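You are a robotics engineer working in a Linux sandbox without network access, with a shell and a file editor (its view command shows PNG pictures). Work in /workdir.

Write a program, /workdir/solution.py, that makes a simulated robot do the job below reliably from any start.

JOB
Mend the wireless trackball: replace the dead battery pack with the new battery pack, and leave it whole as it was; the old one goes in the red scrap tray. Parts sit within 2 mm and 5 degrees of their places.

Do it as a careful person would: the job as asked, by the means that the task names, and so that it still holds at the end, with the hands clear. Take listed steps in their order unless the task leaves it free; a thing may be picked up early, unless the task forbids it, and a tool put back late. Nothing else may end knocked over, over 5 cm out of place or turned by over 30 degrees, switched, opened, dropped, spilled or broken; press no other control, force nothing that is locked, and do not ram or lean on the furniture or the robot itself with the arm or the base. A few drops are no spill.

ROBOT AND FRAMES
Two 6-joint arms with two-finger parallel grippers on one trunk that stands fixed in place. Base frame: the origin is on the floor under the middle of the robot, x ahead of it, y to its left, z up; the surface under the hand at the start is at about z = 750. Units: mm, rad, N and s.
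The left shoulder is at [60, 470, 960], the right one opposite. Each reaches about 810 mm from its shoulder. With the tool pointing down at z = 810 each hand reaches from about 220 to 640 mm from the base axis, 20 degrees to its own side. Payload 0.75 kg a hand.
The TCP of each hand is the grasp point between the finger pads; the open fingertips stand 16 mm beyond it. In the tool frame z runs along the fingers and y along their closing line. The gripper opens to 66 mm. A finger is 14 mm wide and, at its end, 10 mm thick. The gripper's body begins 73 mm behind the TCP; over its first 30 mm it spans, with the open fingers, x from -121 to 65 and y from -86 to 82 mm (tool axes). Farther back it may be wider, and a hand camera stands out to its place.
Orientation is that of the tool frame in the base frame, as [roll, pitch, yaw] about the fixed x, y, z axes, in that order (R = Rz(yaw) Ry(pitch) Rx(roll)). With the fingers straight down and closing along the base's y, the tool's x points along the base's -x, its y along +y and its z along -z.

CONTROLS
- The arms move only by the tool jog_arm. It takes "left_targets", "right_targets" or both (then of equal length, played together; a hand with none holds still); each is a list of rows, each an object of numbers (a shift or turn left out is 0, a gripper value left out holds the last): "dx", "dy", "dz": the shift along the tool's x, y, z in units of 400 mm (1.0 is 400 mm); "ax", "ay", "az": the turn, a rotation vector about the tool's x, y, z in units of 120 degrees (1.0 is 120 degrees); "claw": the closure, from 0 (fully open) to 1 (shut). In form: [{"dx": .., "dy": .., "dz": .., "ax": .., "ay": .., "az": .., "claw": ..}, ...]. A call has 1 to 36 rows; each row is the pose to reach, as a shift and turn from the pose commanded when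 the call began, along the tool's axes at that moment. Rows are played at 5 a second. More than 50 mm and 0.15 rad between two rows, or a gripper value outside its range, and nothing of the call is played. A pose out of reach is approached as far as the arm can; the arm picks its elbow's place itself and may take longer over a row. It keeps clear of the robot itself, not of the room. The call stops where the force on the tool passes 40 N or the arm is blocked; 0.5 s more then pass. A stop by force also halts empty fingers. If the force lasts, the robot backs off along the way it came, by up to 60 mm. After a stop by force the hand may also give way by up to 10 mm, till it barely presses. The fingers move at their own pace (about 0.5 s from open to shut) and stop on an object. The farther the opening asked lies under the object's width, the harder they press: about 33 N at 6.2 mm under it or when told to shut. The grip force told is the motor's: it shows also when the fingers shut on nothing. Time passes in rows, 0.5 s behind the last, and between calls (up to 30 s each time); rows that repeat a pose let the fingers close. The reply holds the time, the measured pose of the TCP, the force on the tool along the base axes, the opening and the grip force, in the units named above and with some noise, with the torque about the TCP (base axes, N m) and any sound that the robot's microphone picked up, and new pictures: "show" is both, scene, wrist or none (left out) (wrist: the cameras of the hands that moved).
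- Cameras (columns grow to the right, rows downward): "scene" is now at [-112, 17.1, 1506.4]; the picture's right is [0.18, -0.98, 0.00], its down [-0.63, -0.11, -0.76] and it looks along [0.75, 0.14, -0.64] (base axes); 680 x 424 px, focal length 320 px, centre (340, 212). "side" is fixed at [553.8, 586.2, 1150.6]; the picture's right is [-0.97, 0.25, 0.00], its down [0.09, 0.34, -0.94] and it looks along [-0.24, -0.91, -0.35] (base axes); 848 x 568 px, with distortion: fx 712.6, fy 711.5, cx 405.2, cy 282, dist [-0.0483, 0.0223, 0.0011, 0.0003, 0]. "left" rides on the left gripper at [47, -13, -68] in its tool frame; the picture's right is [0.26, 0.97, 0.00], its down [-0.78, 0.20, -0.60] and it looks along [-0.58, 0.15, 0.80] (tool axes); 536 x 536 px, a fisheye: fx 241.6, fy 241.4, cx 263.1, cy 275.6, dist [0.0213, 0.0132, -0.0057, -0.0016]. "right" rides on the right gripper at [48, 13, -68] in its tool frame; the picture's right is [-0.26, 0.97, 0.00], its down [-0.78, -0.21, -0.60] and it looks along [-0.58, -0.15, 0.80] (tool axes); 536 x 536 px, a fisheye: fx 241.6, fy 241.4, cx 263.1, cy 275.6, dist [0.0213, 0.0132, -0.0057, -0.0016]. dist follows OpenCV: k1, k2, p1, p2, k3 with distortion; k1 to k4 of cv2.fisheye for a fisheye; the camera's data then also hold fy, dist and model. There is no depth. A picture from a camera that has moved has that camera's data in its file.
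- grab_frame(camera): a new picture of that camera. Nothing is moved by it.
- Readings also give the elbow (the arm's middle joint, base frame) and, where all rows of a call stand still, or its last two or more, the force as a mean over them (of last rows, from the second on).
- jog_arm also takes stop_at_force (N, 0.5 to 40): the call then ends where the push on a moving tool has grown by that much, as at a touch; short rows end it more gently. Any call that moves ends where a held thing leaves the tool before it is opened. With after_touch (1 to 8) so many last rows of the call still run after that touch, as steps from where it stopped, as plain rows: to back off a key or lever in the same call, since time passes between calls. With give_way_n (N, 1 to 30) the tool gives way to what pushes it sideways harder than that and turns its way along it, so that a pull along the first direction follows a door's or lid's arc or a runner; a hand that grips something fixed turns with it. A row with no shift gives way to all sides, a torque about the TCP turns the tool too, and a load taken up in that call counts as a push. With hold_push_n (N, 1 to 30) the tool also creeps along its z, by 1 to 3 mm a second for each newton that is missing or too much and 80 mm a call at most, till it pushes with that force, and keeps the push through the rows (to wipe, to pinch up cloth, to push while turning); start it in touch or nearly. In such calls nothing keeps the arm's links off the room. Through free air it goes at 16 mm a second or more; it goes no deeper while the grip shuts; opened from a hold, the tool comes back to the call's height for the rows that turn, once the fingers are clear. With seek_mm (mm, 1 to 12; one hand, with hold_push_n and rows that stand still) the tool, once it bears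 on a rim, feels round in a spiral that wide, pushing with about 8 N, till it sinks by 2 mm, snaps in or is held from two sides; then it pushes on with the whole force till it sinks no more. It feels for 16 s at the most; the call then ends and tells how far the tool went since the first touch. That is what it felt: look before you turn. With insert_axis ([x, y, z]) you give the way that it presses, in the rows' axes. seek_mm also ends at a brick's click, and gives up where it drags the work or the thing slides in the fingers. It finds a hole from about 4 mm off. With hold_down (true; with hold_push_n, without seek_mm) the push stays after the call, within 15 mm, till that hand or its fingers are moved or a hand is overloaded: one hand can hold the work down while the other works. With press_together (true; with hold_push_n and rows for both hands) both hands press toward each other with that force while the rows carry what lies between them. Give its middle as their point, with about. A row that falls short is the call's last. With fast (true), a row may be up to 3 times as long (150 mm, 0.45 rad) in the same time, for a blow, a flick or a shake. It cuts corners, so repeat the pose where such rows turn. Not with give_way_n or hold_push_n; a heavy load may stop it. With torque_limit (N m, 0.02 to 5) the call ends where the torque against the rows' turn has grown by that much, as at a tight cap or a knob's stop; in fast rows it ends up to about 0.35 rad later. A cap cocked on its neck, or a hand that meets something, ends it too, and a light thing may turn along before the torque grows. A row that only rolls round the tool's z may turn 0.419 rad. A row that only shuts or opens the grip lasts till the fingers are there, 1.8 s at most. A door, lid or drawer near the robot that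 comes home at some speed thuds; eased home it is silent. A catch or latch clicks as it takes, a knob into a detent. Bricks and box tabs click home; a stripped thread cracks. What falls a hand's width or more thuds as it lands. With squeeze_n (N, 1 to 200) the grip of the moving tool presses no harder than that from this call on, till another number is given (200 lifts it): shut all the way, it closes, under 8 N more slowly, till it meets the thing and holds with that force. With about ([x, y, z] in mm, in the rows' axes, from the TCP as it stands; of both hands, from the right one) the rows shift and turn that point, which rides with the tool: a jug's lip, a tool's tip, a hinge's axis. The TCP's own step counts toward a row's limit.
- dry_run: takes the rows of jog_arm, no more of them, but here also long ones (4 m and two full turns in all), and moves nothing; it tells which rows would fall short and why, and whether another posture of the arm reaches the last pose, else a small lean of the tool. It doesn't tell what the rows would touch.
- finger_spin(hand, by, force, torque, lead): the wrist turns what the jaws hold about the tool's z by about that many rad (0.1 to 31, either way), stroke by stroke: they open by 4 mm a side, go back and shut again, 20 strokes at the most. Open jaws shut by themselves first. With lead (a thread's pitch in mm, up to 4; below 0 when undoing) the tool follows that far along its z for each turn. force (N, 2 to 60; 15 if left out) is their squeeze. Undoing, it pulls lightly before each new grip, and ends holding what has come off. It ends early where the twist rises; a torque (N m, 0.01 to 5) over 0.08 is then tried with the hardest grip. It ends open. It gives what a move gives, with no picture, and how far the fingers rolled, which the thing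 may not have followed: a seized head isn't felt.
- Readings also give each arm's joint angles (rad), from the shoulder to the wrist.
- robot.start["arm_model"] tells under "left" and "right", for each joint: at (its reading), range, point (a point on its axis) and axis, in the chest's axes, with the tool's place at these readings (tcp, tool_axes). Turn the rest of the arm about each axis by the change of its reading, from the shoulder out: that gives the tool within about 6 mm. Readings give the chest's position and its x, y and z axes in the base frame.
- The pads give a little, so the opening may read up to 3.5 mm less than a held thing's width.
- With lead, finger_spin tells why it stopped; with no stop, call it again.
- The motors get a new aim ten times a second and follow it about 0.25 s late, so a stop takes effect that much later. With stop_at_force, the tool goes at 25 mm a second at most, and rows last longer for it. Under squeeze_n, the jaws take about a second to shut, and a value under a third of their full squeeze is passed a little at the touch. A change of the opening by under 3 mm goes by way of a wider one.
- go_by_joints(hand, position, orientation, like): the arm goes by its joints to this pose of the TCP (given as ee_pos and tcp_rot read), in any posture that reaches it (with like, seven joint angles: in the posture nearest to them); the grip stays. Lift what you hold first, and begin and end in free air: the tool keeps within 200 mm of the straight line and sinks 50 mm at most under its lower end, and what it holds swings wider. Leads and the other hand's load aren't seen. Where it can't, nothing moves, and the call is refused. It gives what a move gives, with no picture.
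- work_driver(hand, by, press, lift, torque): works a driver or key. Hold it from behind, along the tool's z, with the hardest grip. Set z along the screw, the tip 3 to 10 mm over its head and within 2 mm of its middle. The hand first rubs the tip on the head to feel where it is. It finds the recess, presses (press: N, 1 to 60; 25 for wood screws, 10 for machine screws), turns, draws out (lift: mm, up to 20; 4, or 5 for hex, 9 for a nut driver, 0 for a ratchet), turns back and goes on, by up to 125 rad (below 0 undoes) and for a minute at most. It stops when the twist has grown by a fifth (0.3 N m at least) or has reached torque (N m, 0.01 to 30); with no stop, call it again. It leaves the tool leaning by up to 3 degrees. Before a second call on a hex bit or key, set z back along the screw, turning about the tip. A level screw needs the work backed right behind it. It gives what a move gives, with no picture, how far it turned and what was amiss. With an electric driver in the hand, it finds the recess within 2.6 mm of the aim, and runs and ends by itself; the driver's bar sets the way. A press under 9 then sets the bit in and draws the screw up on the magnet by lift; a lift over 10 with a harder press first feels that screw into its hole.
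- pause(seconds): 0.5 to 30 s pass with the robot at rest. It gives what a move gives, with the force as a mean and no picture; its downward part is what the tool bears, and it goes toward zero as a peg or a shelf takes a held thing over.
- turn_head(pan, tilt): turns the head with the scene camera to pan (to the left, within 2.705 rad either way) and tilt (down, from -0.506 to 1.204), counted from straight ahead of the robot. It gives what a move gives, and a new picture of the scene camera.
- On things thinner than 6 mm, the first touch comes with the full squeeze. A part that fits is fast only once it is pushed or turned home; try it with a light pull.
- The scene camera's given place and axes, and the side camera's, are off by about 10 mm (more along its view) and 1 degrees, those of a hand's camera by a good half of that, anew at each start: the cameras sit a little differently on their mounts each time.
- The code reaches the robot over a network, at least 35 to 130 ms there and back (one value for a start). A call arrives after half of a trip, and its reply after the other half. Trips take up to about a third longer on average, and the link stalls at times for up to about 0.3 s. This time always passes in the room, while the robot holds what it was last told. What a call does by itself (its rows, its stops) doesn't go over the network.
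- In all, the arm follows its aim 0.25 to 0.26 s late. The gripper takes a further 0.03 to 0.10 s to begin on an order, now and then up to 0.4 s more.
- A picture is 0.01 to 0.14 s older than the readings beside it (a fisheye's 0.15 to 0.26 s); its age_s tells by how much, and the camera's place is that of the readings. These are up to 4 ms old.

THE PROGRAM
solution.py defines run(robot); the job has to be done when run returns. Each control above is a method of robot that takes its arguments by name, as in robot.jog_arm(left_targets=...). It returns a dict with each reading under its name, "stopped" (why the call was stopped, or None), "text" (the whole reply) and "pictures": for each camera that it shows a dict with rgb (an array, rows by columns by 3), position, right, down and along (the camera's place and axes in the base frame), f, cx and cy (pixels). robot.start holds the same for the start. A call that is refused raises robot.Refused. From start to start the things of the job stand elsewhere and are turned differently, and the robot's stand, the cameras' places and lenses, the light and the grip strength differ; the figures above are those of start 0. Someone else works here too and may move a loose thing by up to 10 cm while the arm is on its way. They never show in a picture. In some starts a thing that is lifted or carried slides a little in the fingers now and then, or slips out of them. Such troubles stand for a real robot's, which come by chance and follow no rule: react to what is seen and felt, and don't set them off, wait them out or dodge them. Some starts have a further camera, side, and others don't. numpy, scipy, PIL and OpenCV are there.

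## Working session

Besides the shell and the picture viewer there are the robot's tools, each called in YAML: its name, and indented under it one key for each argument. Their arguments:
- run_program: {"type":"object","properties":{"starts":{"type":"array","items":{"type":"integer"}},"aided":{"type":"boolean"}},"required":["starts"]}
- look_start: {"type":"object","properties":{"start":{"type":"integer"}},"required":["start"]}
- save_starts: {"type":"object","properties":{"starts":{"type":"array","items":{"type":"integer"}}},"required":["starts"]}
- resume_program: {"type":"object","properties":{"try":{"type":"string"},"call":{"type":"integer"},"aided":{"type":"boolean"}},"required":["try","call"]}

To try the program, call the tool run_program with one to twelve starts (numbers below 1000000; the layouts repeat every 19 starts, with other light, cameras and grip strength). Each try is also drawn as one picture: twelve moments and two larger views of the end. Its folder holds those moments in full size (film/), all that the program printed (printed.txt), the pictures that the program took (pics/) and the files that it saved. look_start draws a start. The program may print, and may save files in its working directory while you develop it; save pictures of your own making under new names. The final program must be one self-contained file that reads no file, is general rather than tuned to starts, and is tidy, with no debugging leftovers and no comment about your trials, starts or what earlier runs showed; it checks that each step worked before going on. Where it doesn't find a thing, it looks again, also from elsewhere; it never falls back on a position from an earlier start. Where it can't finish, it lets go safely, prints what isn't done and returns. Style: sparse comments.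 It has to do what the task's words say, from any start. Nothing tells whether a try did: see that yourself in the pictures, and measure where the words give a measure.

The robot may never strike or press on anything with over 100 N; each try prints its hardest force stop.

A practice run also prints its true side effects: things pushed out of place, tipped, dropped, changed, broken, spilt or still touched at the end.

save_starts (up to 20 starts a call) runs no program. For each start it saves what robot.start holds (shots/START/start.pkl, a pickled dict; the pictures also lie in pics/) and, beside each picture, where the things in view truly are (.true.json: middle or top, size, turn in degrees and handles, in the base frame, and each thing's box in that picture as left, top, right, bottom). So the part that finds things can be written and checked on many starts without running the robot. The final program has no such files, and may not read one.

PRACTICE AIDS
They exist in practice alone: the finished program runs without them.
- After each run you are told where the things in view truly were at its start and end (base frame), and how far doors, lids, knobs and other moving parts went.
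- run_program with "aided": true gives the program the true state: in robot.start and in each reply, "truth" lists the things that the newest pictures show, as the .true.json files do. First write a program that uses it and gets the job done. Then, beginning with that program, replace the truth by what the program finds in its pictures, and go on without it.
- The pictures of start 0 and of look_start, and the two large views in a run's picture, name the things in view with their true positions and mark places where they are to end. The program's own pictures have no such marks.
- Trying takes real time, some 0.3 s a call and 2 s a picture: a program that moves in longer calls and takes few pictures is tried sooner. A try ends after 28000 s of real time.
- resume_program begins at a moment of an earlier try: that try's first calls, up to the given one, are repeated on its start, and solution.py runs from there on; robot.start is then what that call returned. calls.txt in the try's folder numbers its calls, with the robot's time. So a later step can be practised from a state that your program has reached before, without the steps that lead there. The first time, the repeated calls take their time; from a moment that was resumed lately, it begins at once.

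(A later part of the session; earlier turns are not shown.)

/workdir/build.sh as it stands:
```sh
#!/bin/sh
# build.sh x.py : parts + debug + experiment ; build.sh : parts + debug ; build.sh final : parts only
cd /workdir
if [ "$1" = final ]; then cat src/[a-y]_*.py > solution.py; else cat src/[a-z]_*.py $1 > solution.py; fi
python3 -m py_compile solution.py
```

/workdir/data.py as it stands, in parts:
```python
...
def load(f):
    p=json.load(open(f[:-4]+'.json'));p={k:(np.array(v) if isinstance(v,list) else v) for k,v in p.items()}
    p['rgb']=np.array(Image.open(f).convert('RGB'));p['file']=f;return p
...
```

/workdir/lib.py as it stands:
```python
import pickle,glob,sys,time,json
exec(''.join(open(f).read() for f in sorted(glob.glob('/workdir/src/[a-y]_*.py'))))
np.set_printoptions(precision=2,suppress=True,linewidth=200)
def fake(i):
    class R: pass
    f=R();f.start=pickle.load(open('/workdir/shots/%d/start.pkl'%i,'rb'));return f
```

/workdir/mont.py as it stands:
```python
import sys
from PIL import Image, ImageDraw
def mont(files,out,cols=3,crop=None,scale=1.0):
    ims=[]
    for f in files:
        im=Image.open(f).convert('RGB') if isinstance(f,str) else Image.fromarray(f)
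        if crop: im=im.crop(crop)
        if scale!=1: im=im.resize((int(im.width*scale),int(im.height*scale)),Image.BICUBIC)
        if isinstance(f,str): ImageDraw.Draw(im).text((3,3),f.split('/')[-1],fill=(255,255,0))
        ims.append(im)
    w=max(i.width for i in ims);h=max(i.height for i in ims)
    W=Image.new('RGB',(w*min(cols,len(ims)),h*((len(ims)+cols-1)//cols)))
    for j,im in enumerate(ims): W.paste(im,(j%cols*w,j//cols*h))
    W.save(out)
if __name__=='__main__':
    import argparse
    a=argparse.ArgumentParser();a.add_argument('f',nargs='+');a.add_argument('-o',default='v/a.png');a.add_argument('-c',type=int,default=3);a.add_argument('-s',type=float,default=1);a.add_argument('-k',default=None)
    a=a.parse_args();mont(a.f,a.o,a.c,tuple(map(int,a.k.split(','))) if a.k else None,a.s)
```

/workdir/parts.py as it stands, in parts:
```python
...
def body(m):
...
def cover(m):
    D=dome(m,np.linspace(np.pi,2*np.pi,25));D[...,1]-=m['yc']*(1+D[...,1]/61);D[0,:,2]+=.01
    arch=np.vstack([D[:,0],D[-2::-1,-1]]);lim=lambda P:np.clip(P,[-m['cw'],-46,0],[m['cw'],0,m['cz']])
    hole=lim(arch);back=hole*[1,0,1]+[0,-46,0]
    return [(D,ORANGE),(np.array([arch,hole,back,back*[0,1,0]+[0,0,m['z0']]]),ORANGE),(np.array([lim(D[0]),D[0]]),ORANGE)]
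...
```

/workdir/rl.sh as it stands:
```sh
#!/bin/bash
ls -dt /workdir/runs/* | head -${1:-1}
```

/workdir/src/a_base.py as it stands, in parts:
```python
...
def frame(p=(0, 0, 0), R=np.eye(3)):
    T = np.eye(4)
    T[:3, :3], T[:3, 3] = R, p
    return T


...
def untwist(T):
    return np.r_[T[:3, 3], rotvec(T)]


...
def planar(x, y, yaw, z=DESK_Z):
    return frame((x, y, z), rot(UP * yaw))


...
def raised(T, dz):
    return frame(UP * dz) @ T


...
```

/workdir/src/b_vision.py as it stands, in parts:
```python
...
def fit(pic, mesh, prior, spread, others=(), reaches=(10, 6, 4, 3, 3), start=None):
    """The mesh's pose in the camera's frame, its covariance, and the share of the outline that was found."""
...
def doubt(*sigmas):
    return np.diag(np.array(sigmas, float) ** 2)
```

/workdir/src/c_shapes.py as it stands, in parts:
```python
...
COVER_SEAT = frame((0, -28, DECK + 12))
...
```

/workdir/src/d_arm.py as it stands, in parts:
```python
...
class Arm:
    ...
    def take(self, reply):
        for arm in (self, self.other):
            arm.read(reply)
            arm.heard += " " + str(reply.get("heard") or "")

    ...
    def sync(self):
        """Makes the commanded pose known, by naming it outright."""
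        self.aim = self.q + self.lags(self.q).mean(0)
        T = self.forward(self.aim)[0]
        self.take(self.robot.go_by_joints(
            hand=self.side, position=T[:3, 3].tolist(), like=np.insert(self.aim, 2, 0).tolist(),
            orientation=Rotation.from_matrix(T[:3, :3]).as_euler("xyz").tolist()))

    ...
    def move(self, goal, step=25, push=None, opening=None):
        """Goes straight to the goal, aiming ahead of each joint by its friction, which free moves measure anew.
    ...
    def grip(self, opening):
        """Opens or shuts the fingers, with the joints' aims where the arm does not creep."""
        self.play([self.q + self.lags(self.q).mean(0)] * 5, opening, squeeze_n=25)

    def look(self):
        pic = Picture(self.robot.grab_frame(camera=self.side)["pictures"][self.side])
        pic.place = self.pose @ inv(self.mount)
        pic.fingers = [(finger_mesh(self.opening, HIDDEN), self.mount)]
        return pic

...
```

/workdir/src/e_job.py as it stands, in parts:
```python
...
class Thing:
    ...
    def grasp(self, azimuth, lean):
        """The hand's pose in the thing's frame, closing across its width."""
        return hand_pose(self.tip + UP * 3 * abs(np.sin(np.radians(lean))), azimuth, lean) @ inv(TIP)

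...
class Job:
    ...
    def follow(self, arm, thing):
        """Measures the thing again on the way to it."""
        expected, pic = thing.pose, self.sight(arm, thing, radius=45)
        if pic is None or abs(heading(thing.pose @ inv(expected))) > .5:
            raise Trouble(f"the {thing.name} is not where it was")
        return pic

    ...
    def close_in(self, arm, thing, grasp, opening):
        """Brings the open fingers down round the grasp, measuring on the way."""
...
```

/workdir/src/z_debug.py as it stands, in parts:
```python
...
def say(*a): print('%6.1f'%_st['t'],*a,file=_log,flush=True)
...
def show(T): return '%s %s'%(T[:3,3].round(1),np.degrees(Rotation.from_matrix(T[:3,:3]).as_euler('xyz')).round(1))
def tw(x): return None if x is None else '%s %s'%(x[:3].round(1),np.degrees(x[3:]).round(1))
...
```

```bash
cd /workdir && R=$(./rl.sh) && cut -c1-150 $R/log.txt | head -n 150
```

```text
   0.0 == begin
   5.4 move r [ 260.2 -400.3 1000.7] err [ 0.2 -0.3  0.7] [ 0.1 -0.4 -0.2] Fz 2.0 op 65.8 
   8.3 move l [ 259.9  400.1 1000.7] err [-0.1  0.1  0.7] [-0.1 -0.6 -0.2] Fz 2.0 op 65.9 
   8.3 == locate scrap tray
   8.3    search [380.   0.] 330 ['0.90 (397,-142) 85', '0.52 (352,-142) 85'] 0.5s
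  12.7 move r [ 379.  -159.7 1000.1] err [-0.1 -0.5  0.1] [ 0.2 -0.2  0. ] Fz -3.0 op 65.8 
  12.7    search [ 397. -142.] 80 ['0.91 (369,-147) 93', '0.56 (346,-159) 0'] 0.3s
  12.7    measure r [ 381.6 -131.1] 87.0 q 0.92 #3 bias [  0  -8 -10   4 -28   0]
  12.7 == take_off_cover
  12.7 == pull cover
  12.7 == set_up
  12.7 == survey 
  12.7 == locate trackball 
  12.7    search [380.   0.] 330 ['0.85 (403,4) -90', '0.62 (384,31) -15'] 0.9s
  17.9 move r [ 258.3 -399.4 1001. ] err [-1.7  0.6  1. ] [0.1 0.2 0.2] Fz 1.0 op 65.8 
  21.2 move l [359.   62.3 998.9] err [-1.  -0.  -1.1] [-0.  -0.   0.1] Fz -3.0 op 65.9 
  21.2    search [403.   4.] 80 ['0.81 (407,8) -95', '0.62 (361,-8) 131'] 0.4s
  21.2    measure l [397.7   5.8] -93.3 q 0.93 #4 bias [ 0  0  1 22 13  0]
  24.2 move l [384.1  26.3 879.9] err [ 2.2 -1.3 -0.1] [-0.1 -0.2 -0.1] Fz -0.0 op 65.9 
  24.2    measure l [394.   4.] -93.3 q 0.93 #5 bias [ 0 -2  0 27 24  0]
  26.8 move l [357.2 152.1 999.7] err [ 0.2 -0.2 -0.3] [ 0.2  0.2 -0.1] Fz 1.0 op 65.9 
  28.6 move l [ 401.9   96.6 1001.4] err [1.2 0.9 1.4] [-0.2 -0.1  0.2] Fz -3.0 op 65.9 
  30.6 move l [ 295.4   23.  1000.8] err [-0.6  0.7  0.8] [0.1 0.1 0.2] Fz -2.0 op 65.9 
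  30.6 station right [374.   4. 750.] [0. 0. 0.] False
  30.6 == pick trackball   left
  30.6 == locate trackball right
  35.4 move l [259.4 400.6 998.7] err [-0.6  0.6 -1.3] [-0.2 -0.4  0. ] Fz 1.0 op 65.9 
  38.8 move r [351.8 -54.6 999.6] err [ 0.3  1.7 -0.4] [-0.  -0.2  0.1] Fz -3.0 op 65.8 
  38.8    search [394.   4.] 140 ['0.85 (394,4) -90', '0.61 (340,0) 95'] 0.5s
  38.8    measure r [422.3 -15.5] -92.9 q 0.93 #6 bias [  0  -4  -9 -72 -34   0]
  44.3 move r [422.2 -15.  870.8] err [0.6 0.4 0.7] [ 0.1  0.1 -0.1] Fz 0.0 op 65.8 
  44.3    measure r [421.8  -7.7] -93.5 q 0.93 #7 bias [  0   3  -9 -58 -52   7]
  46.7 move r [421.3  -9.3 815.4] err [ 0.2 -1.7  0.4] [ 0.   0.1 -0. ] Fz 2.0 op 65.8 
  46.7    measure r [422.2  -6.5] -93.8 q 0.86 #8 bias [  0   4  -9 -54 -55   9]
  49.3 move r [420.6  -7.1 782.6] err [-0.9 -0.7 -1.5] [-0.3 -0.1  0.2] Fz 2.0 op 65.8 
  49.3    measure r [422.7  -6.5] -94.0 q 0.75 #9 bias [  0   3  -9 -54 -54   9]
  51.9 move r [421.8  -8.1 769. ] err [-0.2 -1.6 -1. ] [-0.2  0.3 -0. ] Fz 2.0 op 65.8 push 0
  53.5 grip r (0,) 56.4 [421.7  -8.2 768.8]
  55.2 move r [420.   -9.6 788.6] err [-1.7 -1.4 -8.2] [-0.4  0.4  0. ] Fz -5.0 op 56.4 
  55.2    feel [0.  5.8 4. ] [179.8 -14.7  89.8] q 0.75 #9
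  55.2 == put right 
  63.3    !! [('heard', 'pop')] None [377.1   0.7 795.2] 53.9
  64.7 move r [374.3   1.4 795.9] err [ 0.3 -1.8 -0.9] [-0.4 -0.1  0.1] Fz -3.0 op 53.9 
  64.7    feel [0.  5.8 4. ] [179.8 -14.7  89.8] q 0.75 #9
  66.2 move r [376.    4.1 787.8] err [ 2.1  0.9 11. ] [ 0.6 -0.4 -0.3] Fz 12.0 op 53.6 
  68.7 move r [378.    8.1 782.6] err [ 4.   4.9 14.3] [ 1.5 -0.7 -0.1] Fz 16.0 op 54.3 push 0
  70.3 grip r (66,) 66.0 [376.2   6.7 775. ]
  72.2 move r [375.9   5.3 823.8] err [-0.3 -1.4 -1.2] [-0.3  0.2 -0.1] Fz -4.0 op 66.0 
  72.2    measure r None q 0.09 #10 bias [  0   3  -9 -54 -54   9]
  72.2    search [374.   4.] 45 ['0.55 (359,-19) 111', '0.53 (409,-11) -90'] 0.7s
  72.2    measure r None q 0.25 #11 bias [  0   3  -9 -54 -54   9]
  72.2    measure r None q 0.22 #12 bias [  0   3  -9 -54 -54   9]
  72.2    measure r None q 0.35 #13 bias [  0   3  -9 -54 -54   9]
  72.2 ** TROUBLE the trackball is not where it was
  72.2 == recover
  76.3 grip r (74.0,) 66.0 [376.5   6.  825.9]
  78.2 move r [375.7   6.3 879.4] err [-0.8  0.2 -0.6] [ 0.1 -0.1  0.2] Fz -4.0 op 66.0 
  78.2 == take_off_cover
  78.2 == pull cover
  78.2 == set_up
  78.2 == survey right
  78.2 == locate trackball right
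  83.8 move r [ 338.5  -47.4 1000.3] err [-1.   0.8  0.3] [-0.1 -0.1  0.4] Fz -3.0 op 66.0 
  83.8    search [374.   4.] 140 ['0.59 (401,-8) -72', '0.49 (343,-11) 80'] 0.8s
  83.8    measure r None q 0.41 #14 bias [  0   3  -9 -54 -54   9]
  83.8    measure r None q 0.38 #15 bias [  0   3  -9 -54 -54   9]
  83.8    measure r None q 0.15 #16 bias [  0   3  -9 -54 -54   9]
  83.8    search [380.   0.] 330 ['0.61 (376,12) -54', '0.52 (318,23) 46'] 1.3s
  89.2 move r [ 337.1  -46.3 1002.1] err [-0.6  0.8  2.1] [ 0.3  0.1 -0.1] Fz 1.0 op 66.0 
  89.2    search [376.  12.] 80 ['0.64 (395,0) -59', '0.51 (342,-19) 95'] 0.8s
  89.2    measure r None q 0.15 #17 bias [  0   3  -9 -54 -54   9]
  89.2    measure r None q 0.28 #18 bias [  0   3  -9 -54 -54   9]
  89.2    measure r None q 0.17 #19 bias [  0   3  -9 -54 -54   9]
  92.2 move r [294.7 -22.1 996.1] err [-0.3 -0.3 -3.9] [-0.4  0.3  0.2] Fz -3.0 op 66.0 
  92.2    search [318.  23.] 80 ['0.60 (372,12) -8', '0.51 (342,-27) 105'] 0.8s
  92.2    measure r None q 0.50 #20 bias [  0   3  -9 -54 -54   9]
  92.2    measure r None q 0.25 #21 bias [  0   3  -9 -54 -54   9]
  92.2    measure r None q 0.34 #22 bias [  0   3  -9 -54 -54   9]
  95.1 move r [ 317.   -43.  1000.3] err [-0.1  1.4  0.3] [0.2 0.  0.1] Fz 2.0 op 66.0 
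  95.1    search [330. -23.] 80 ['0.60 (372,12) -3', '0.56 (342,-12) 80'] 0.7s
  95.1    measure r None q 0.49 #23 bias [  0   3  -9 -54 -54   9]
  95.1    measure r None q 0.34 #24 bias [  0   3  -9 -54 -54   9]
  95.1    measure r None q 0.38 #25 bias [  0   3  -9 -54 -54   9]
  99.2 move r [ 433.9 -280.6 1001.2] err [-0.7 -0.2  1.2] [ 0.2 -0.2 -0.1] Fz 1.0 op 66.0 
  99.2    search [ 457. -269.] 80 ['0.28 (491,-308) 69', '0.21 (507,-242) 18'] 0.7s
 102.7 move r [312.  -31.5 996.6] err [-0.1 -0.3 -3.4] [-0.4  0.4  0. ] Fz -3.0 op 66.0 
 102.7    search [330   0] 220 ['0.60 (372,12) -3', '0.57 (342,-12) 80'] 1.2s
 102.7    measure r None q 0.48 #26 bias [  0   3  -9 -54 -54   9]
 102.7    measure r None q 0.31 #27 bias [  0   3  -9 -54 -54   9]
 102.7    measure r None q 0.27 #28 bias [  0   3  -9 -54 -54   9]
 106.3 move r [397.7 -92.8 996.5] err [ 0.5 -0.1 -3.5] [-0.2  0.2 -0.1] Fz -1.0 op 66.0 
 106.3    search [480   0] 220 ['0.64 (395,4) -49', '0.54 (365,15) 21'] 0.9s
 106.3    measure r None q 0.12 #29 bias [  0   3  -9 -54 -54   9]
 106.3    measure r None q 0.47 #30 bias [  0   3  -9 -54 -54   9]
 106.3    measure r None q 0.30 #31 bias [  0   3  -9 -54 -54   9]
 110.0 move r [ 313.1 -217.3  999.4] err [ 0.8  0.4 -0.6] [-0.   0.1  0.2] Fz 1.0 op 66.0 
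 110.0    search [ 330 -200] 220 ['0.47 (380,8) -5', '0.45 (353,-23) 95'] 1.1s
 110.0    measure r [378.6  24.2] 2.4 q 0.60 #32 bias [  0  -2 -15 -45 -67   3]
 114.5 move r [355.5 -10.2 881.5] err [-0.9  0.1  1.5] [0.3 0.  0.1] Fz -1.0 op 66.0 
 114.5    measure r [375.8  22.6] 1.3 q 0.53 #33 bias [  0 -12 -16 -44 -56   7]
 116.9 move r [ 277.3  -13.4 1002.3] err [ 0.1 -0.4  2.3] [ 0.2 -0.2 -0.3] Fz -4.0 op 66.0 
 118.9 move r [ 380.1  -79.4 1000.9] err [-1.6  0.1  0.9] [ 0.1  0.3 -0. ] Fz -3.0 op 66.0 
 120.5 move r [ 340.1 -128.2  998.5] err [ 0.1 -1.3 -1.5] [-0.   0.2 -0.1] Fz 1.0 op 66.0 
 120.5 station right [375.8  22.6 750. ] [0.  0.  1.3] True
 120.5 == locate trackball left
 124.7 move r [ 258.8 -400.9 1001.3] err [-1.2 -0.9  1.3] [-0.1 -0.2  0.2] Fz 1.0 op 66.0 
 128.1 move l [350.9  57.3 998. ] err [-1.   0.8 -2. ] [0.1 0.  0.3] Fz -3.0 op 65.9 
 128.1    search [376.  23.] 140 ['0.54 (376,7) -80', '0.52 (326,-4) 116'] 0.5s
 128.1    measure l None q 0.26 #34 bias [ 0 -2  0 27 24  0]
 128.1    measure l None q 0.21 #35 bias [ 0 -2  0 27 24  0]
 128.1    measure l None q 0.28 #36 bias [ 0 -2  0 27 24  0]
 128.1    search [380.   0.] 330 ['0.62 (376,12) -54', '0.52 (318,23) 46'] 0.9s
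 132.5 move l [346.3  53.7 999. ] err [-1.   0.4 -1. ] [0.3 0.1 0.1] Fz -3.0 op 65.9 
 132.5    search [376.  12.] 80 ['0.56 (376,8) -82', '0.50 (322,-4) 111'] 0.7s
 132.5    measure l None q 0.28 #37 bias [ 0 -2  0 27 24  0]
 132.5    measure l None q 0.23 #38 bias [ 0 -2  0 27 24  0]
 132.5    measure l None q 0.27 #39 bias [ 0 -2  0 27 24  0]
 135.3 move l [305.8  44.1 997.7] err [-0.2 -0.7 -2.3] [ 0.1  0.1 -0.1] Fz 2.0 op 65.9 
 135.3    search [318.  23.] 80 ['0.57 (372,-4) -105', '0.53 (322,-4) 108'] 0.5s
 135.3    measure l None q 0.32 #40 bias [ 0 -2  0 27 24  0]
 135.3    measure l None q 0.36 #41 bias [ 0 -2  0 27 24  0]
 135.3    measure l None q 0.48 #42 bias [ 0 -2  0 27 24  0]
 137.8 move l [ 303.8   26.3 1000.4] err [0.7 0.3 0.4] [-0.   0.   0.1] Fz -3.0 op 65.9 
 137.8    search [330. -23.] 80 ['0.56 (376,-0) -95', '0.54 (322,-4) 108'] 0.7s
 137.8    measure l None q 0.28 #43 bias [ 0 -2  0 27 24  0]
 137.8    measure l None q 0.39 #44 bias [ 0 -2  0 27 24  0]
 137.8    measure l None q 0.53 #45 bias [ 0 -2  0 27 24  0]
 140.4 move l [300.3  24.3 998.3] err [ 0.7  0.2 -1.7] [0.  0.2 0. ] Fz 3.0 op 65.9 
 140.4    search [ 457. -269.] 80 ['0.36 (449,-250) 82', '0.35 (445,-304) 85'] 0.5s
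 140.4    measure l None q 0.11 #46 bias [ 0 -2  0 27 24  0]
 140.4    measure l None q 0.13 #47 bias [ 0 -2  0 27 24  0]
 142.6 move l [ 310.7   30.  1003.3] err [-1.4 -1.1  3.3] [-0.1  0.1 -0.1] Fz -3.0 op 65.9 
 142.6    search [330   0] 220 ['0.55 (322,0) 103', '0.54 (380,4) -85'] 0.7s
 142.6    measure l None q 0.40 #48 bias [ 0 -2  0 27 24  0]
 142.6    measure l None q 0.30 #49 bias [ 0 -2  0 27 24  0]
 142.6    measure l None q 0.52 #50 bias [ 0 -2  0 27 24  0]
 145.8 move l [ 396.9   91.5 1001.1] err [-0.4 -1.1  1.1] [ 0.1  0.2 -0.2] Fz -3.0 op 65.9 
 145.8    search [480   0] 220 ['0.52 (330,-4) 121', '0.52 (376,4) -98'] 0.7s
 145.8    measure l None q 0.15 #51 bias [ 0 -2  0 27 24  0]
 145.8    measure l None q 0.21 #52 bias [ 0 -2  0 27 24  0]
 145.8    measure l None q 0.40 #53 bias [ 0 -2  0 27 24  0]
 149.5 move l [ 247.5    1.1 1000.4] err [-1.7  0.5  0.4] [ 0.2  0.2 -0.1] Fz -4.0 op 65.9 
 149.5    search [ 330 -200] 220 ['0.58 (376,-4) -95', '0.46 (318,-8) 111'] 0.7s
 149.5    measure l None q 0.26 #54 bias [ 0 -2  0 27 24  0]
 149.5    measure l None q 0.20 #55 bias [ 0 -2  0 27 24  0]
 149.5    measure l None q 0.10 #56 bias [ 0 -2  0 27 24  0]
 152.5 move l [ 328.9   42.1 1000.3] err [0.  0.9 0.3] [0.1 0.2 0.2] Fz -3.0 op 65.9 
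 152.5    search [ 480 -200] 220 ['0.51 (369,-4) -116', '0.37 (445,-242) 80'] 0.9s
 152.5    measure l None q 0.25 #57 bias [ 0 -2  0 27 24  0]
 152.5    measure l None q 0.12 #58 bias [ 0 -2  0 27 24  0]
```

```bash
cd /workdir && R=$(./rl.sh) && ls $R/film | tr '\n' ' '; ls $R/pics/*.png | head -n 14 | xargs -n1 basename | tr '\n' ' '; python3 mont.py $(ls $R/pics/*.png | sed -n '11,14p') -c 4 -s .75 && python3 mont.py v/a.png $R/chart030.png -c 2 -o v/b.png
```

```text
00_0s.png 01_14s.png 02_27s.png 03_49s.png 04_69s.png 05_84s.png 06_99s.png 07_115s.png 08_130s.png 09_156s.png 10_176s.png 11_199s.png 000_left.png 000_right.png 000_scene.png 000_side.png 006_scene.png 008_right.png 009_scene.png 013_left.png 015_left.png 018_left.png 020_left.png 022_left.png 026_right.png 029_right.png 
```

View /workdir/v/a.png

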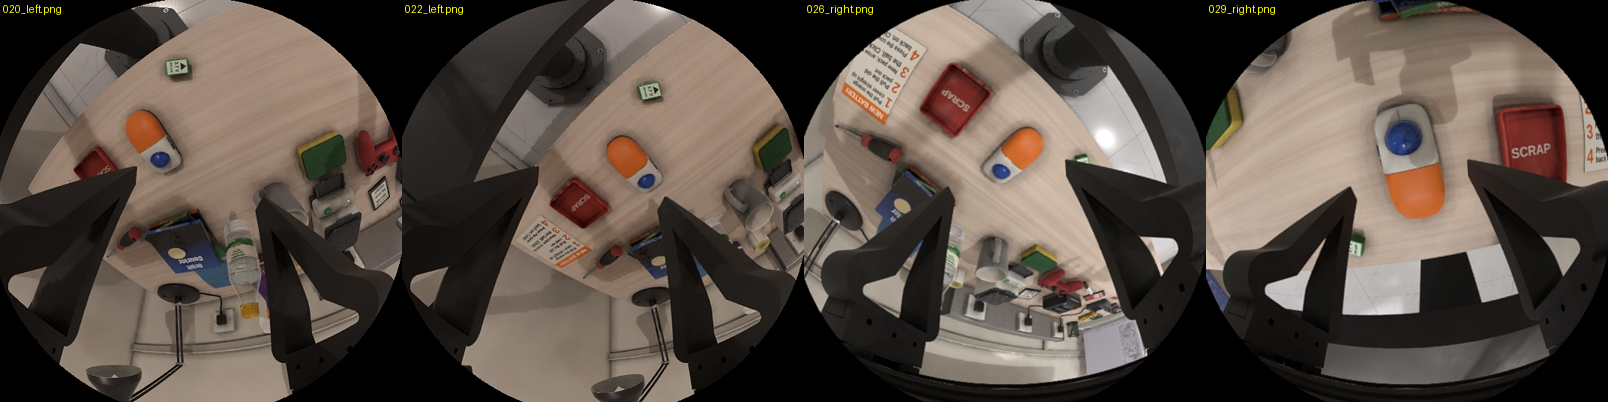

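```bash
cd /workdir && R=$(./rl.sh) && python3 mont.py $(ls $R/pics/*.png | sed -n '16,17p') $R/film/04* $R/chart030.png -c 4 -s .8; python3 - <<'E'
from lib import *
f=fake(2);j=Job(f);A=j.arms[0]
for k in range(30,42): pass
E
sed -n '30,42p' $R/calls.txt | tr '\n' ';'
```

```text
30 53.5 s jog_arm;31 55.2 s jog_arm;32 63.3 s jog_arm;33 64.7 s jog_arm;34 66.2 s jog_arm;35 68.7 s jog_arm;36 70.3 s jog_arm;37 72.2 s jog_arm;38 72.4 s grab_frame;39 76.3 s jog_arm;40 78.2 s jog_arm;41 83.8 s jog_arm;42 84.0 s grab_frame;
```

View /workdir/v/a.png

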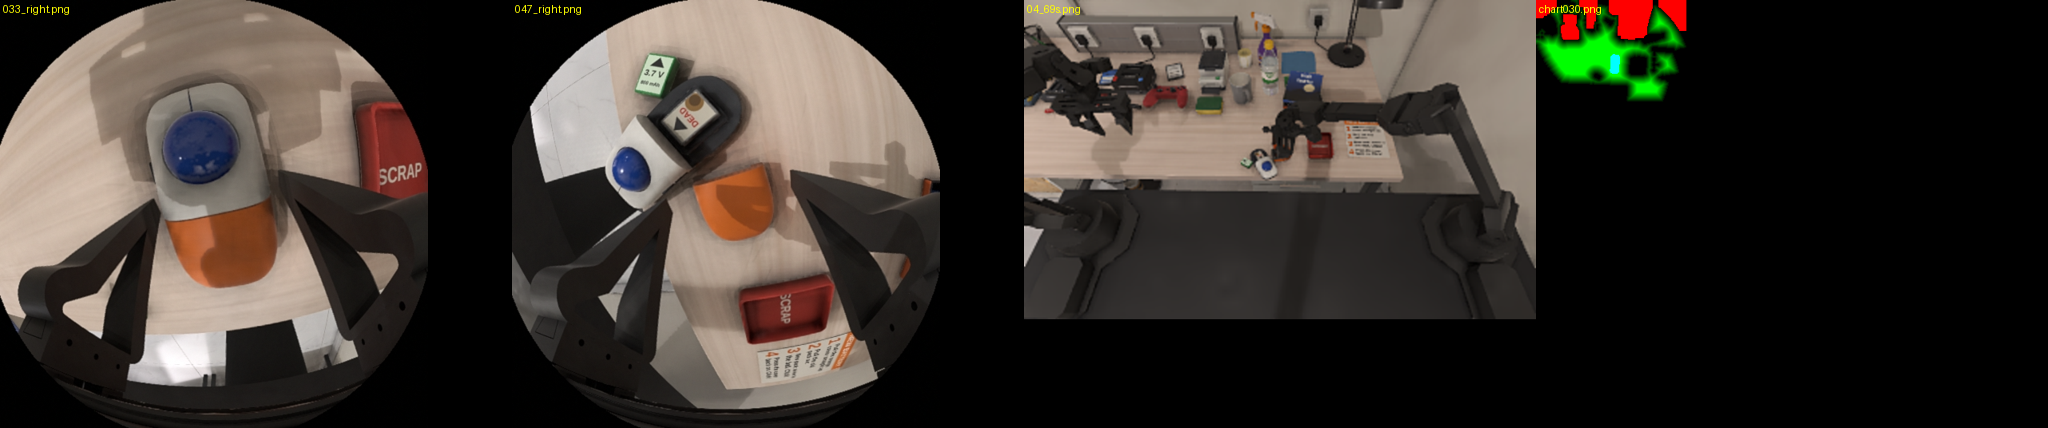

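```bash
cd /workdir && cat > x1.py <<'E'
def revive(robot,start):
    class R: pass
    f=R();f.start=_pk.load(open('/workdir/shots/%d/start.pkl'%start,'rb'));job=Job(f);job.robot=robot
    for a in job.arms: a.robot=robot
    job.arms[0].take(robot.pause(seconds=.5))
    for a in job.arms: a.sync()
    return job
E
cat x1.py > x.py; cat >> x.py <<'E'
def run(robot):
    job=revive(robot,2);A=job.arms[0];A.bias=np.array([0,3,-9,-54,-54,9])/1000
    H=inv(A.pose)@planar(422.7,-6.5,np.radians(-94))
    def see():
        pic=A.look();T,c,q=fit(pic,job.body.mesh,A.mount@H,doubt(3,5,5,.2,.05,.05),pic.fingers);say('   body',show(pic.place@T),'in hand',tw(untwist(inv(A.mount@H)@T)),round(q,2))
    see();A.move(raised(A.pose,28),10);see()
    for k in range(1,7):
        A.move(planar(415-7*k,0,np.radians(-94-44*k),778)@inv(H),20);see()
E
./build.sh x.py
```

```text
(no output)
```

resume_program:
  try: "022_start2"
  call: 30

```text
start 2: the program crashed; ended at 63 s after 9 calls; force stops 0; side effects: none; picture: runs/023_start2/film.png
truly, at the start (base frame, mm): wireless trackball middle [401.0, 5.0, 772.0], turned -91.0 degrees; new battery pack middle [318.0, 109.0, 757.0], turned -27.0 degrees; palm cover middle [370.0, 6.0, 775.0], turned -91.0 degrees; red scrap tray top [390.0, -135.0, 754.0], turned -90.0 degrees; scrap tray middle [390.0, -135.0, 760.0], turned -90.0 degrees; instruction card middle [432.0, -303.0, 751.0], turned -91.0 degrees; lid middle [670.0, 45.0, 960.0], turned -90.0 degrees; cross screwdriver middle [575.0, -265.0, 765.0], turned -76.0 degrees; game case middle [650.0, -86.0, 785.0], turned -101.0 degrees; game case middle [650.0, -83.0, 771.0], turned -84.0 degrees; water bottle middle [670.0, 45.0, 856.0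], turned -90.0 degrees; game case middle [650.0, -80.0, 757.0], turned -95.0 degrees; mug middle [610.0, 145.0, 797.0], turned -150.0 degrees
truly, at the end (base frame, mm): wireless trackball middle [402.0, 6.0, 772.0], turned -88.0 degrees; new battery pack middle [318.0, 109.0, 757.0], turned -27.0 degrees; palm cover middle [372.0, 4.0, 775.0], turned -88.0 degrees; red scrap tray top [390.0, -135.0, 754.0], turned -90.0 degrees; scrap tray middle [390.0, -135.0, 760.0], turned -90.0 degrees; mug middle [610.0, 145.0, 797.0], turned -150.0 degrees; game case middle [650.0, -86.0, 785.0], turned -101.0 degrees; game case middle [650.0, -83.0, 771.0], turned -84.0 degrees; game case middle [650.0, -80.0, 757.0], turned -95.0 degrees; water bottle middle [670.0, 45.0, 856.0], turned -90.0 degrees; lid middle [670.0, 45.0, 960.0], turned -90.0 degrees; cross screwdriver middle [575.0, -265.0, 765.0], turned -76.0 degrees; instruction card middle [432.0, -303.0, 751.0], turned -91.0 degrees; sponge middle [568.0, 275.0, 766.0]; top pedestal drawer middle [593.0, -80.0, 503.0], slid to 0.0 (shut 0.0, open 455.0); red game controller right stick middle [621.0, 419.0, 801.0], turned to 0.0 degrees (shut -22.0, open 22.0)
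truly, parts that move: red game controller right stick turns from -22 (shut) to 22 (open) degrees: 0 at the start, 0 to 0 on the way, 0 at the end; red game controller left stick turns from -22 (shut) to 22 (open) degrees: 0 at the start, 0 to 0 on the way, 0 at the end; label printer lid turns from 0 (shut) to 105 (open) degrees: -0 at the start, -0 to -0 on the way, -0 at the end; top pedestal drawer slides from 0 (shut) to 455 (open) mm: 0 at the start, 0 to 0 on the way, 0 at the end
Traceback (most recent call last):
  File "solution.py", line 1186, in run
    A.move(planar(415-7*k,0,np.radians(-94-44*k),778)@inv(H),20);see()
    ~~~~~~^^^^^^^^^^^^^^^^^^^^^^^^^^^^^^^^^^^^^^^^^^^^^^^^^^^^^^
  File "solution.py", line 1130, in g
    r=f(*a,**k)
  File "solution.py", line 585, in move
    self.play(aims + aims[-1:] * 2, opening)
    ~~~~~~~~~^^^^^^^^^^^^^^^^^^^^^^^^^^^^^^^
  File "solution.py", line 545, in play
    raise Trouble(f"the {self.side} arm was stopped: {reply['stopped']}")
<run_path>.Trouble: the right arm was stopped: stopped in row 2 (right hand): the held thing left the tool; the commanded pose is now the measured one
```

```bash
cd /workdir && R=$(./rl.sh) && cut -c1-150 $R/log.txt | head -n 30;  python3 mont.py $(ls $R/pics/*.png | tail -n 8) -c 4 -s .6
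```

```text
  56.9    body [422.6  -8.6 750.4] [  0.   -0.3 -93.5] in hand [2.1 0.  0.4] [ 0.  -0.3  0.5] 0.76
  59.2 move r [420.4  -9.4 794.5] err [-0.6 -0.8 -3.3] [-0.2  0.2 -0.1] Fz -5.0 op 56.0 
  59.2    body [422.   -9.7 775.1] [ -0.1  -1.1 -93.4] in hand [2.3 0.  0.4] [ 0.  -0.9  0.7] 0.76
  60.7    !! [] stopped in row 2 (right hand): the held thing left the tool; the commanded pose is now the measured one [421.6  -4.9 806.1] 11.1
  62.5 ** TROUBLE the right arm was stopped: stopped in row 2 (right hand): the held thing left the tool; the commanded pose is now the measured one
```

View /workdir/v/a.png

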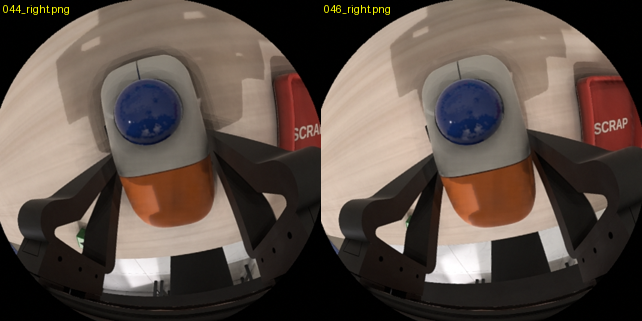

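```bash
cd /workdir && cat x1.py > x.py; cat >> x.py <<'E'
def run(robot):
    job=revive(robot,2);A=job.arms[0];A.bias=np.array([0,3,-9,-54,-54,9])/1000
    body=planar(422.7,-8,np.radians(-94));job.body.pose=body
    def see():
        pic=A.look();T,c,q=fit(pic,job.body.mesh,A.mount@H,doubt(3,5,5,.2,.05,.05),pic.fingers);say('   in hand',tw(untwist(inv(A.mount@H)@T)),round(q,2),A.opening,_st['reply']['right_gripper_force'])
    for name,g in(('base',None),('cover',COVER_SEAT@job.cover.grasp(90,-15)),('base',job.body.grasp(90,-15)),('front',frame((0,10,0))@job.body.grasp(90,-15))):
        say('==',name)
        if g is not None:
            A.grip(66);A.move(raised(A.pose,45));job.follow(A,job.body);job.close_in(A,job.body,g,66);A.grip(0)
        H=inv(A.pose)@job.body.pose;T0=A.pose
        try:
            A.move(raised(T0,28),10);see()
            A.take(robot.pause(seconds=3));see()
            A.move(planar(415,0,np.radians(-124),778)@inv(H),20);see()
            A.move(raised(T0,28),20);see()
            A.move(T0,5,push=0)
        except Trouble: pass
E
./build.sh x.py
```

```text
(no output)
```

resume_program:
  try: "022_start2"
  call: 30

```text
start 2: the program ran to its end; ended at 154 s after 72 calls; force stops 0; side effects: tb body is still touched; picture: runs/024_start2/film.png
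truly, at the start (base frame, mm): wireless trackball middle [401.0, 5.0, 772.0], turned -91.0 degrees; new battery pack middle [318.0, 109.0, 757.0], turned -27.0 degrees; palm cover middle [370.0, 6.0, 775.0], turned -91.0 degrees; red scrap tray top [390.0, -135.0, 754.0], turned -90.0 degrees; scrap tray middle [390.0, -135.0, 760.0], turned -90.0 degrees; instruction card middle [432.0, -303.0, 751.0], turned -91.0 degrees; lid middle [670.0, 45.0, 960.0], turned -90.0 degrees; cross screwdriver middle [575.0, -265.0, 765.0], turned -76.0 degrees; game case middle [650.0, -86.0, 785.0], turned -101.0 degrees; game case middle [650.0, -83.0, 771.0], turned -84.0 degrees; water bottle middle [670.0, 45.0, 856.0], turned -90.0 degrees; game case middle [650.0, -80.0, 757.0], turned -95.0 degrees; mug middle [610.0, 145.0, 797.0], turned -150.0 degrees
truly, at the end (base frame, mm): wireless trackball middle [401.0, 2.0, 772.0], turned -92.0 degrees; new battery pack middle [318.0, 109.0, 757.0], turned -27.0 degrees; palm cover middle [370.0, 2.0, 775.0], turned -92.0 degrees; red scrap tray top [390.0, -135.0, 754.0], turned -90.0 degrees; scrap tray middle [390.0, -135.0, 760.0], turned -90.0 degrees; game case middle [650.0, -80.0, 757.0], turned -95.0 degrees; game case middle [650.0, -83.0, 771.0], turned -84.0 degrees; game case middle [650.0, -86.0, 785.0], turned -101.0 degrees; mug middle [610.0, 145.0, 797.0], turned -150.0 degrees; water bottle middle [670.0, 45.0, 856.0], turned -90.0 degrees; cross screwdriver middle [575.0, -265.0, 765.0], turned -76.0 degrees; instruction card middle [432.0, -303.0, 751.0], turned -91.0 degrees; sponge middle [568.0, 275.0, 766.0]; lid middle [670.0, 45.0, 960.0], turned -90.0 degrees; top pedestal drawer middle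 [593.0, -80.0, 503.0], slid to 0.0 (shut 0.0, open 455.0); print button middle [682.0, 254.0, 803.0], slid to -0.0 (shut 0.0, open 2.0)
truly, parts that move: top pedestal drawer slides from 0 (shut) to 455 (open) mm: 0 at the start, 0 to 0 on the way, 0 at the end; print button slides from 0 (shut) to 2 (open) mm: -0 at the start, -0 to -0 on the way, -0 at the end; red game controller right stick turns from -22 (shut) to 22 (open) degrees: 0 at the start, 0 to 0 on the way, 0 at the end
```

```bash
cd /workdir && R=$(./rl.sh) && cut -c1-150 $R/log.txt | grep -v "measure\|move r" | head -n 40
```

```text
  56.8 == base
  58.5    in hand [ 0.8 -0.1  0.4] [-0.1 -0.1  0.1] 0.74 56.0 25.5
  62.8    in hand [ 0.8 -0.1  0.4] [-0.1 -0.2  0.1] 0.76 56.0 25.3
  65.4    in hand [ 0.8 -0.   0.3] [-0.1 -1.1  1. ] 0.68 56.0 25.0
  68.0    in hand [0.8 0.  0.4] [-0.1 -0.1  0.1] 0.73 56.0 25.6
  70.8 == cover
  72.5 grip r (66,) 66.2 [420.5  -9.1 770.3]
  84.9 grip r (0,) 56.3 [396.7  -5.7 781.9]
  86.6    in hand [-0.2  0.4  0.3] [ 0.1  0.1 -0.5] 0.81 56.3 24.4
  90.7    in hand [-0.2  0.4  0.4] [ 0.1  0.1 -0.4] 0.81 56.3 24.0
  93.4    in hand [-0.5  0.4  0.3] [0.1 0.8 0.3] 0.87 56.3 24.4
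  96.0    in hand [-0.2  0.4  0.4] [ 0.3 -0.  -0.3] 0.85 56.3 23.9
  98.8 == base
 100.4 grip r (66,) 66.0 [397.4  -5.9 781.6]
 112.5 grip r (0,) 56.4 [423.4  -9.6 769.3]
 114.2    in hand [1.2 0.4 0.1] [ 0.4 -0.3 -0.1] 0.77 56.4 25.3
 118.4    in hand [1.1 0.4 0.1] [ 0.3 -0.1 -0.1] 0.77 56.4 25.5
 121.0    in hand [ 1.1  0.4 -0.1] [ 0.3 -1.1  0.8] 0.71 56.4 24.9
 123.6    in hand [1.2 0.5 0. ] [ 0.3 -0.4 -0.1] 0.77 56.4 25.1
 126.5 == front
 128.2 grip r (66,) 65.7 [423.4 -10.1 767.7]
 140.3 grip r (0,) 55.6 [433.1  -9.4 769.8]
 142.0    in hand [-0.2 -0.1 -0.2] [ 0.3  0.1 -0.1] 0.63 55.6 25.1
 146.2    in hand [-0.2 -0.1 -0.2] [ 0.3  0.2 -0.1] 0.63 55.6 25.6
 148.8    in hand [-0.  -0.  -0.4] [ 0.2 -1.1  0.9] 0.6 55.6 25.1
 151.4    in hand [-0.2  0.  -0.2] [ 0.3 -0.1 -0. ] 0.63 55.6 25.1
```

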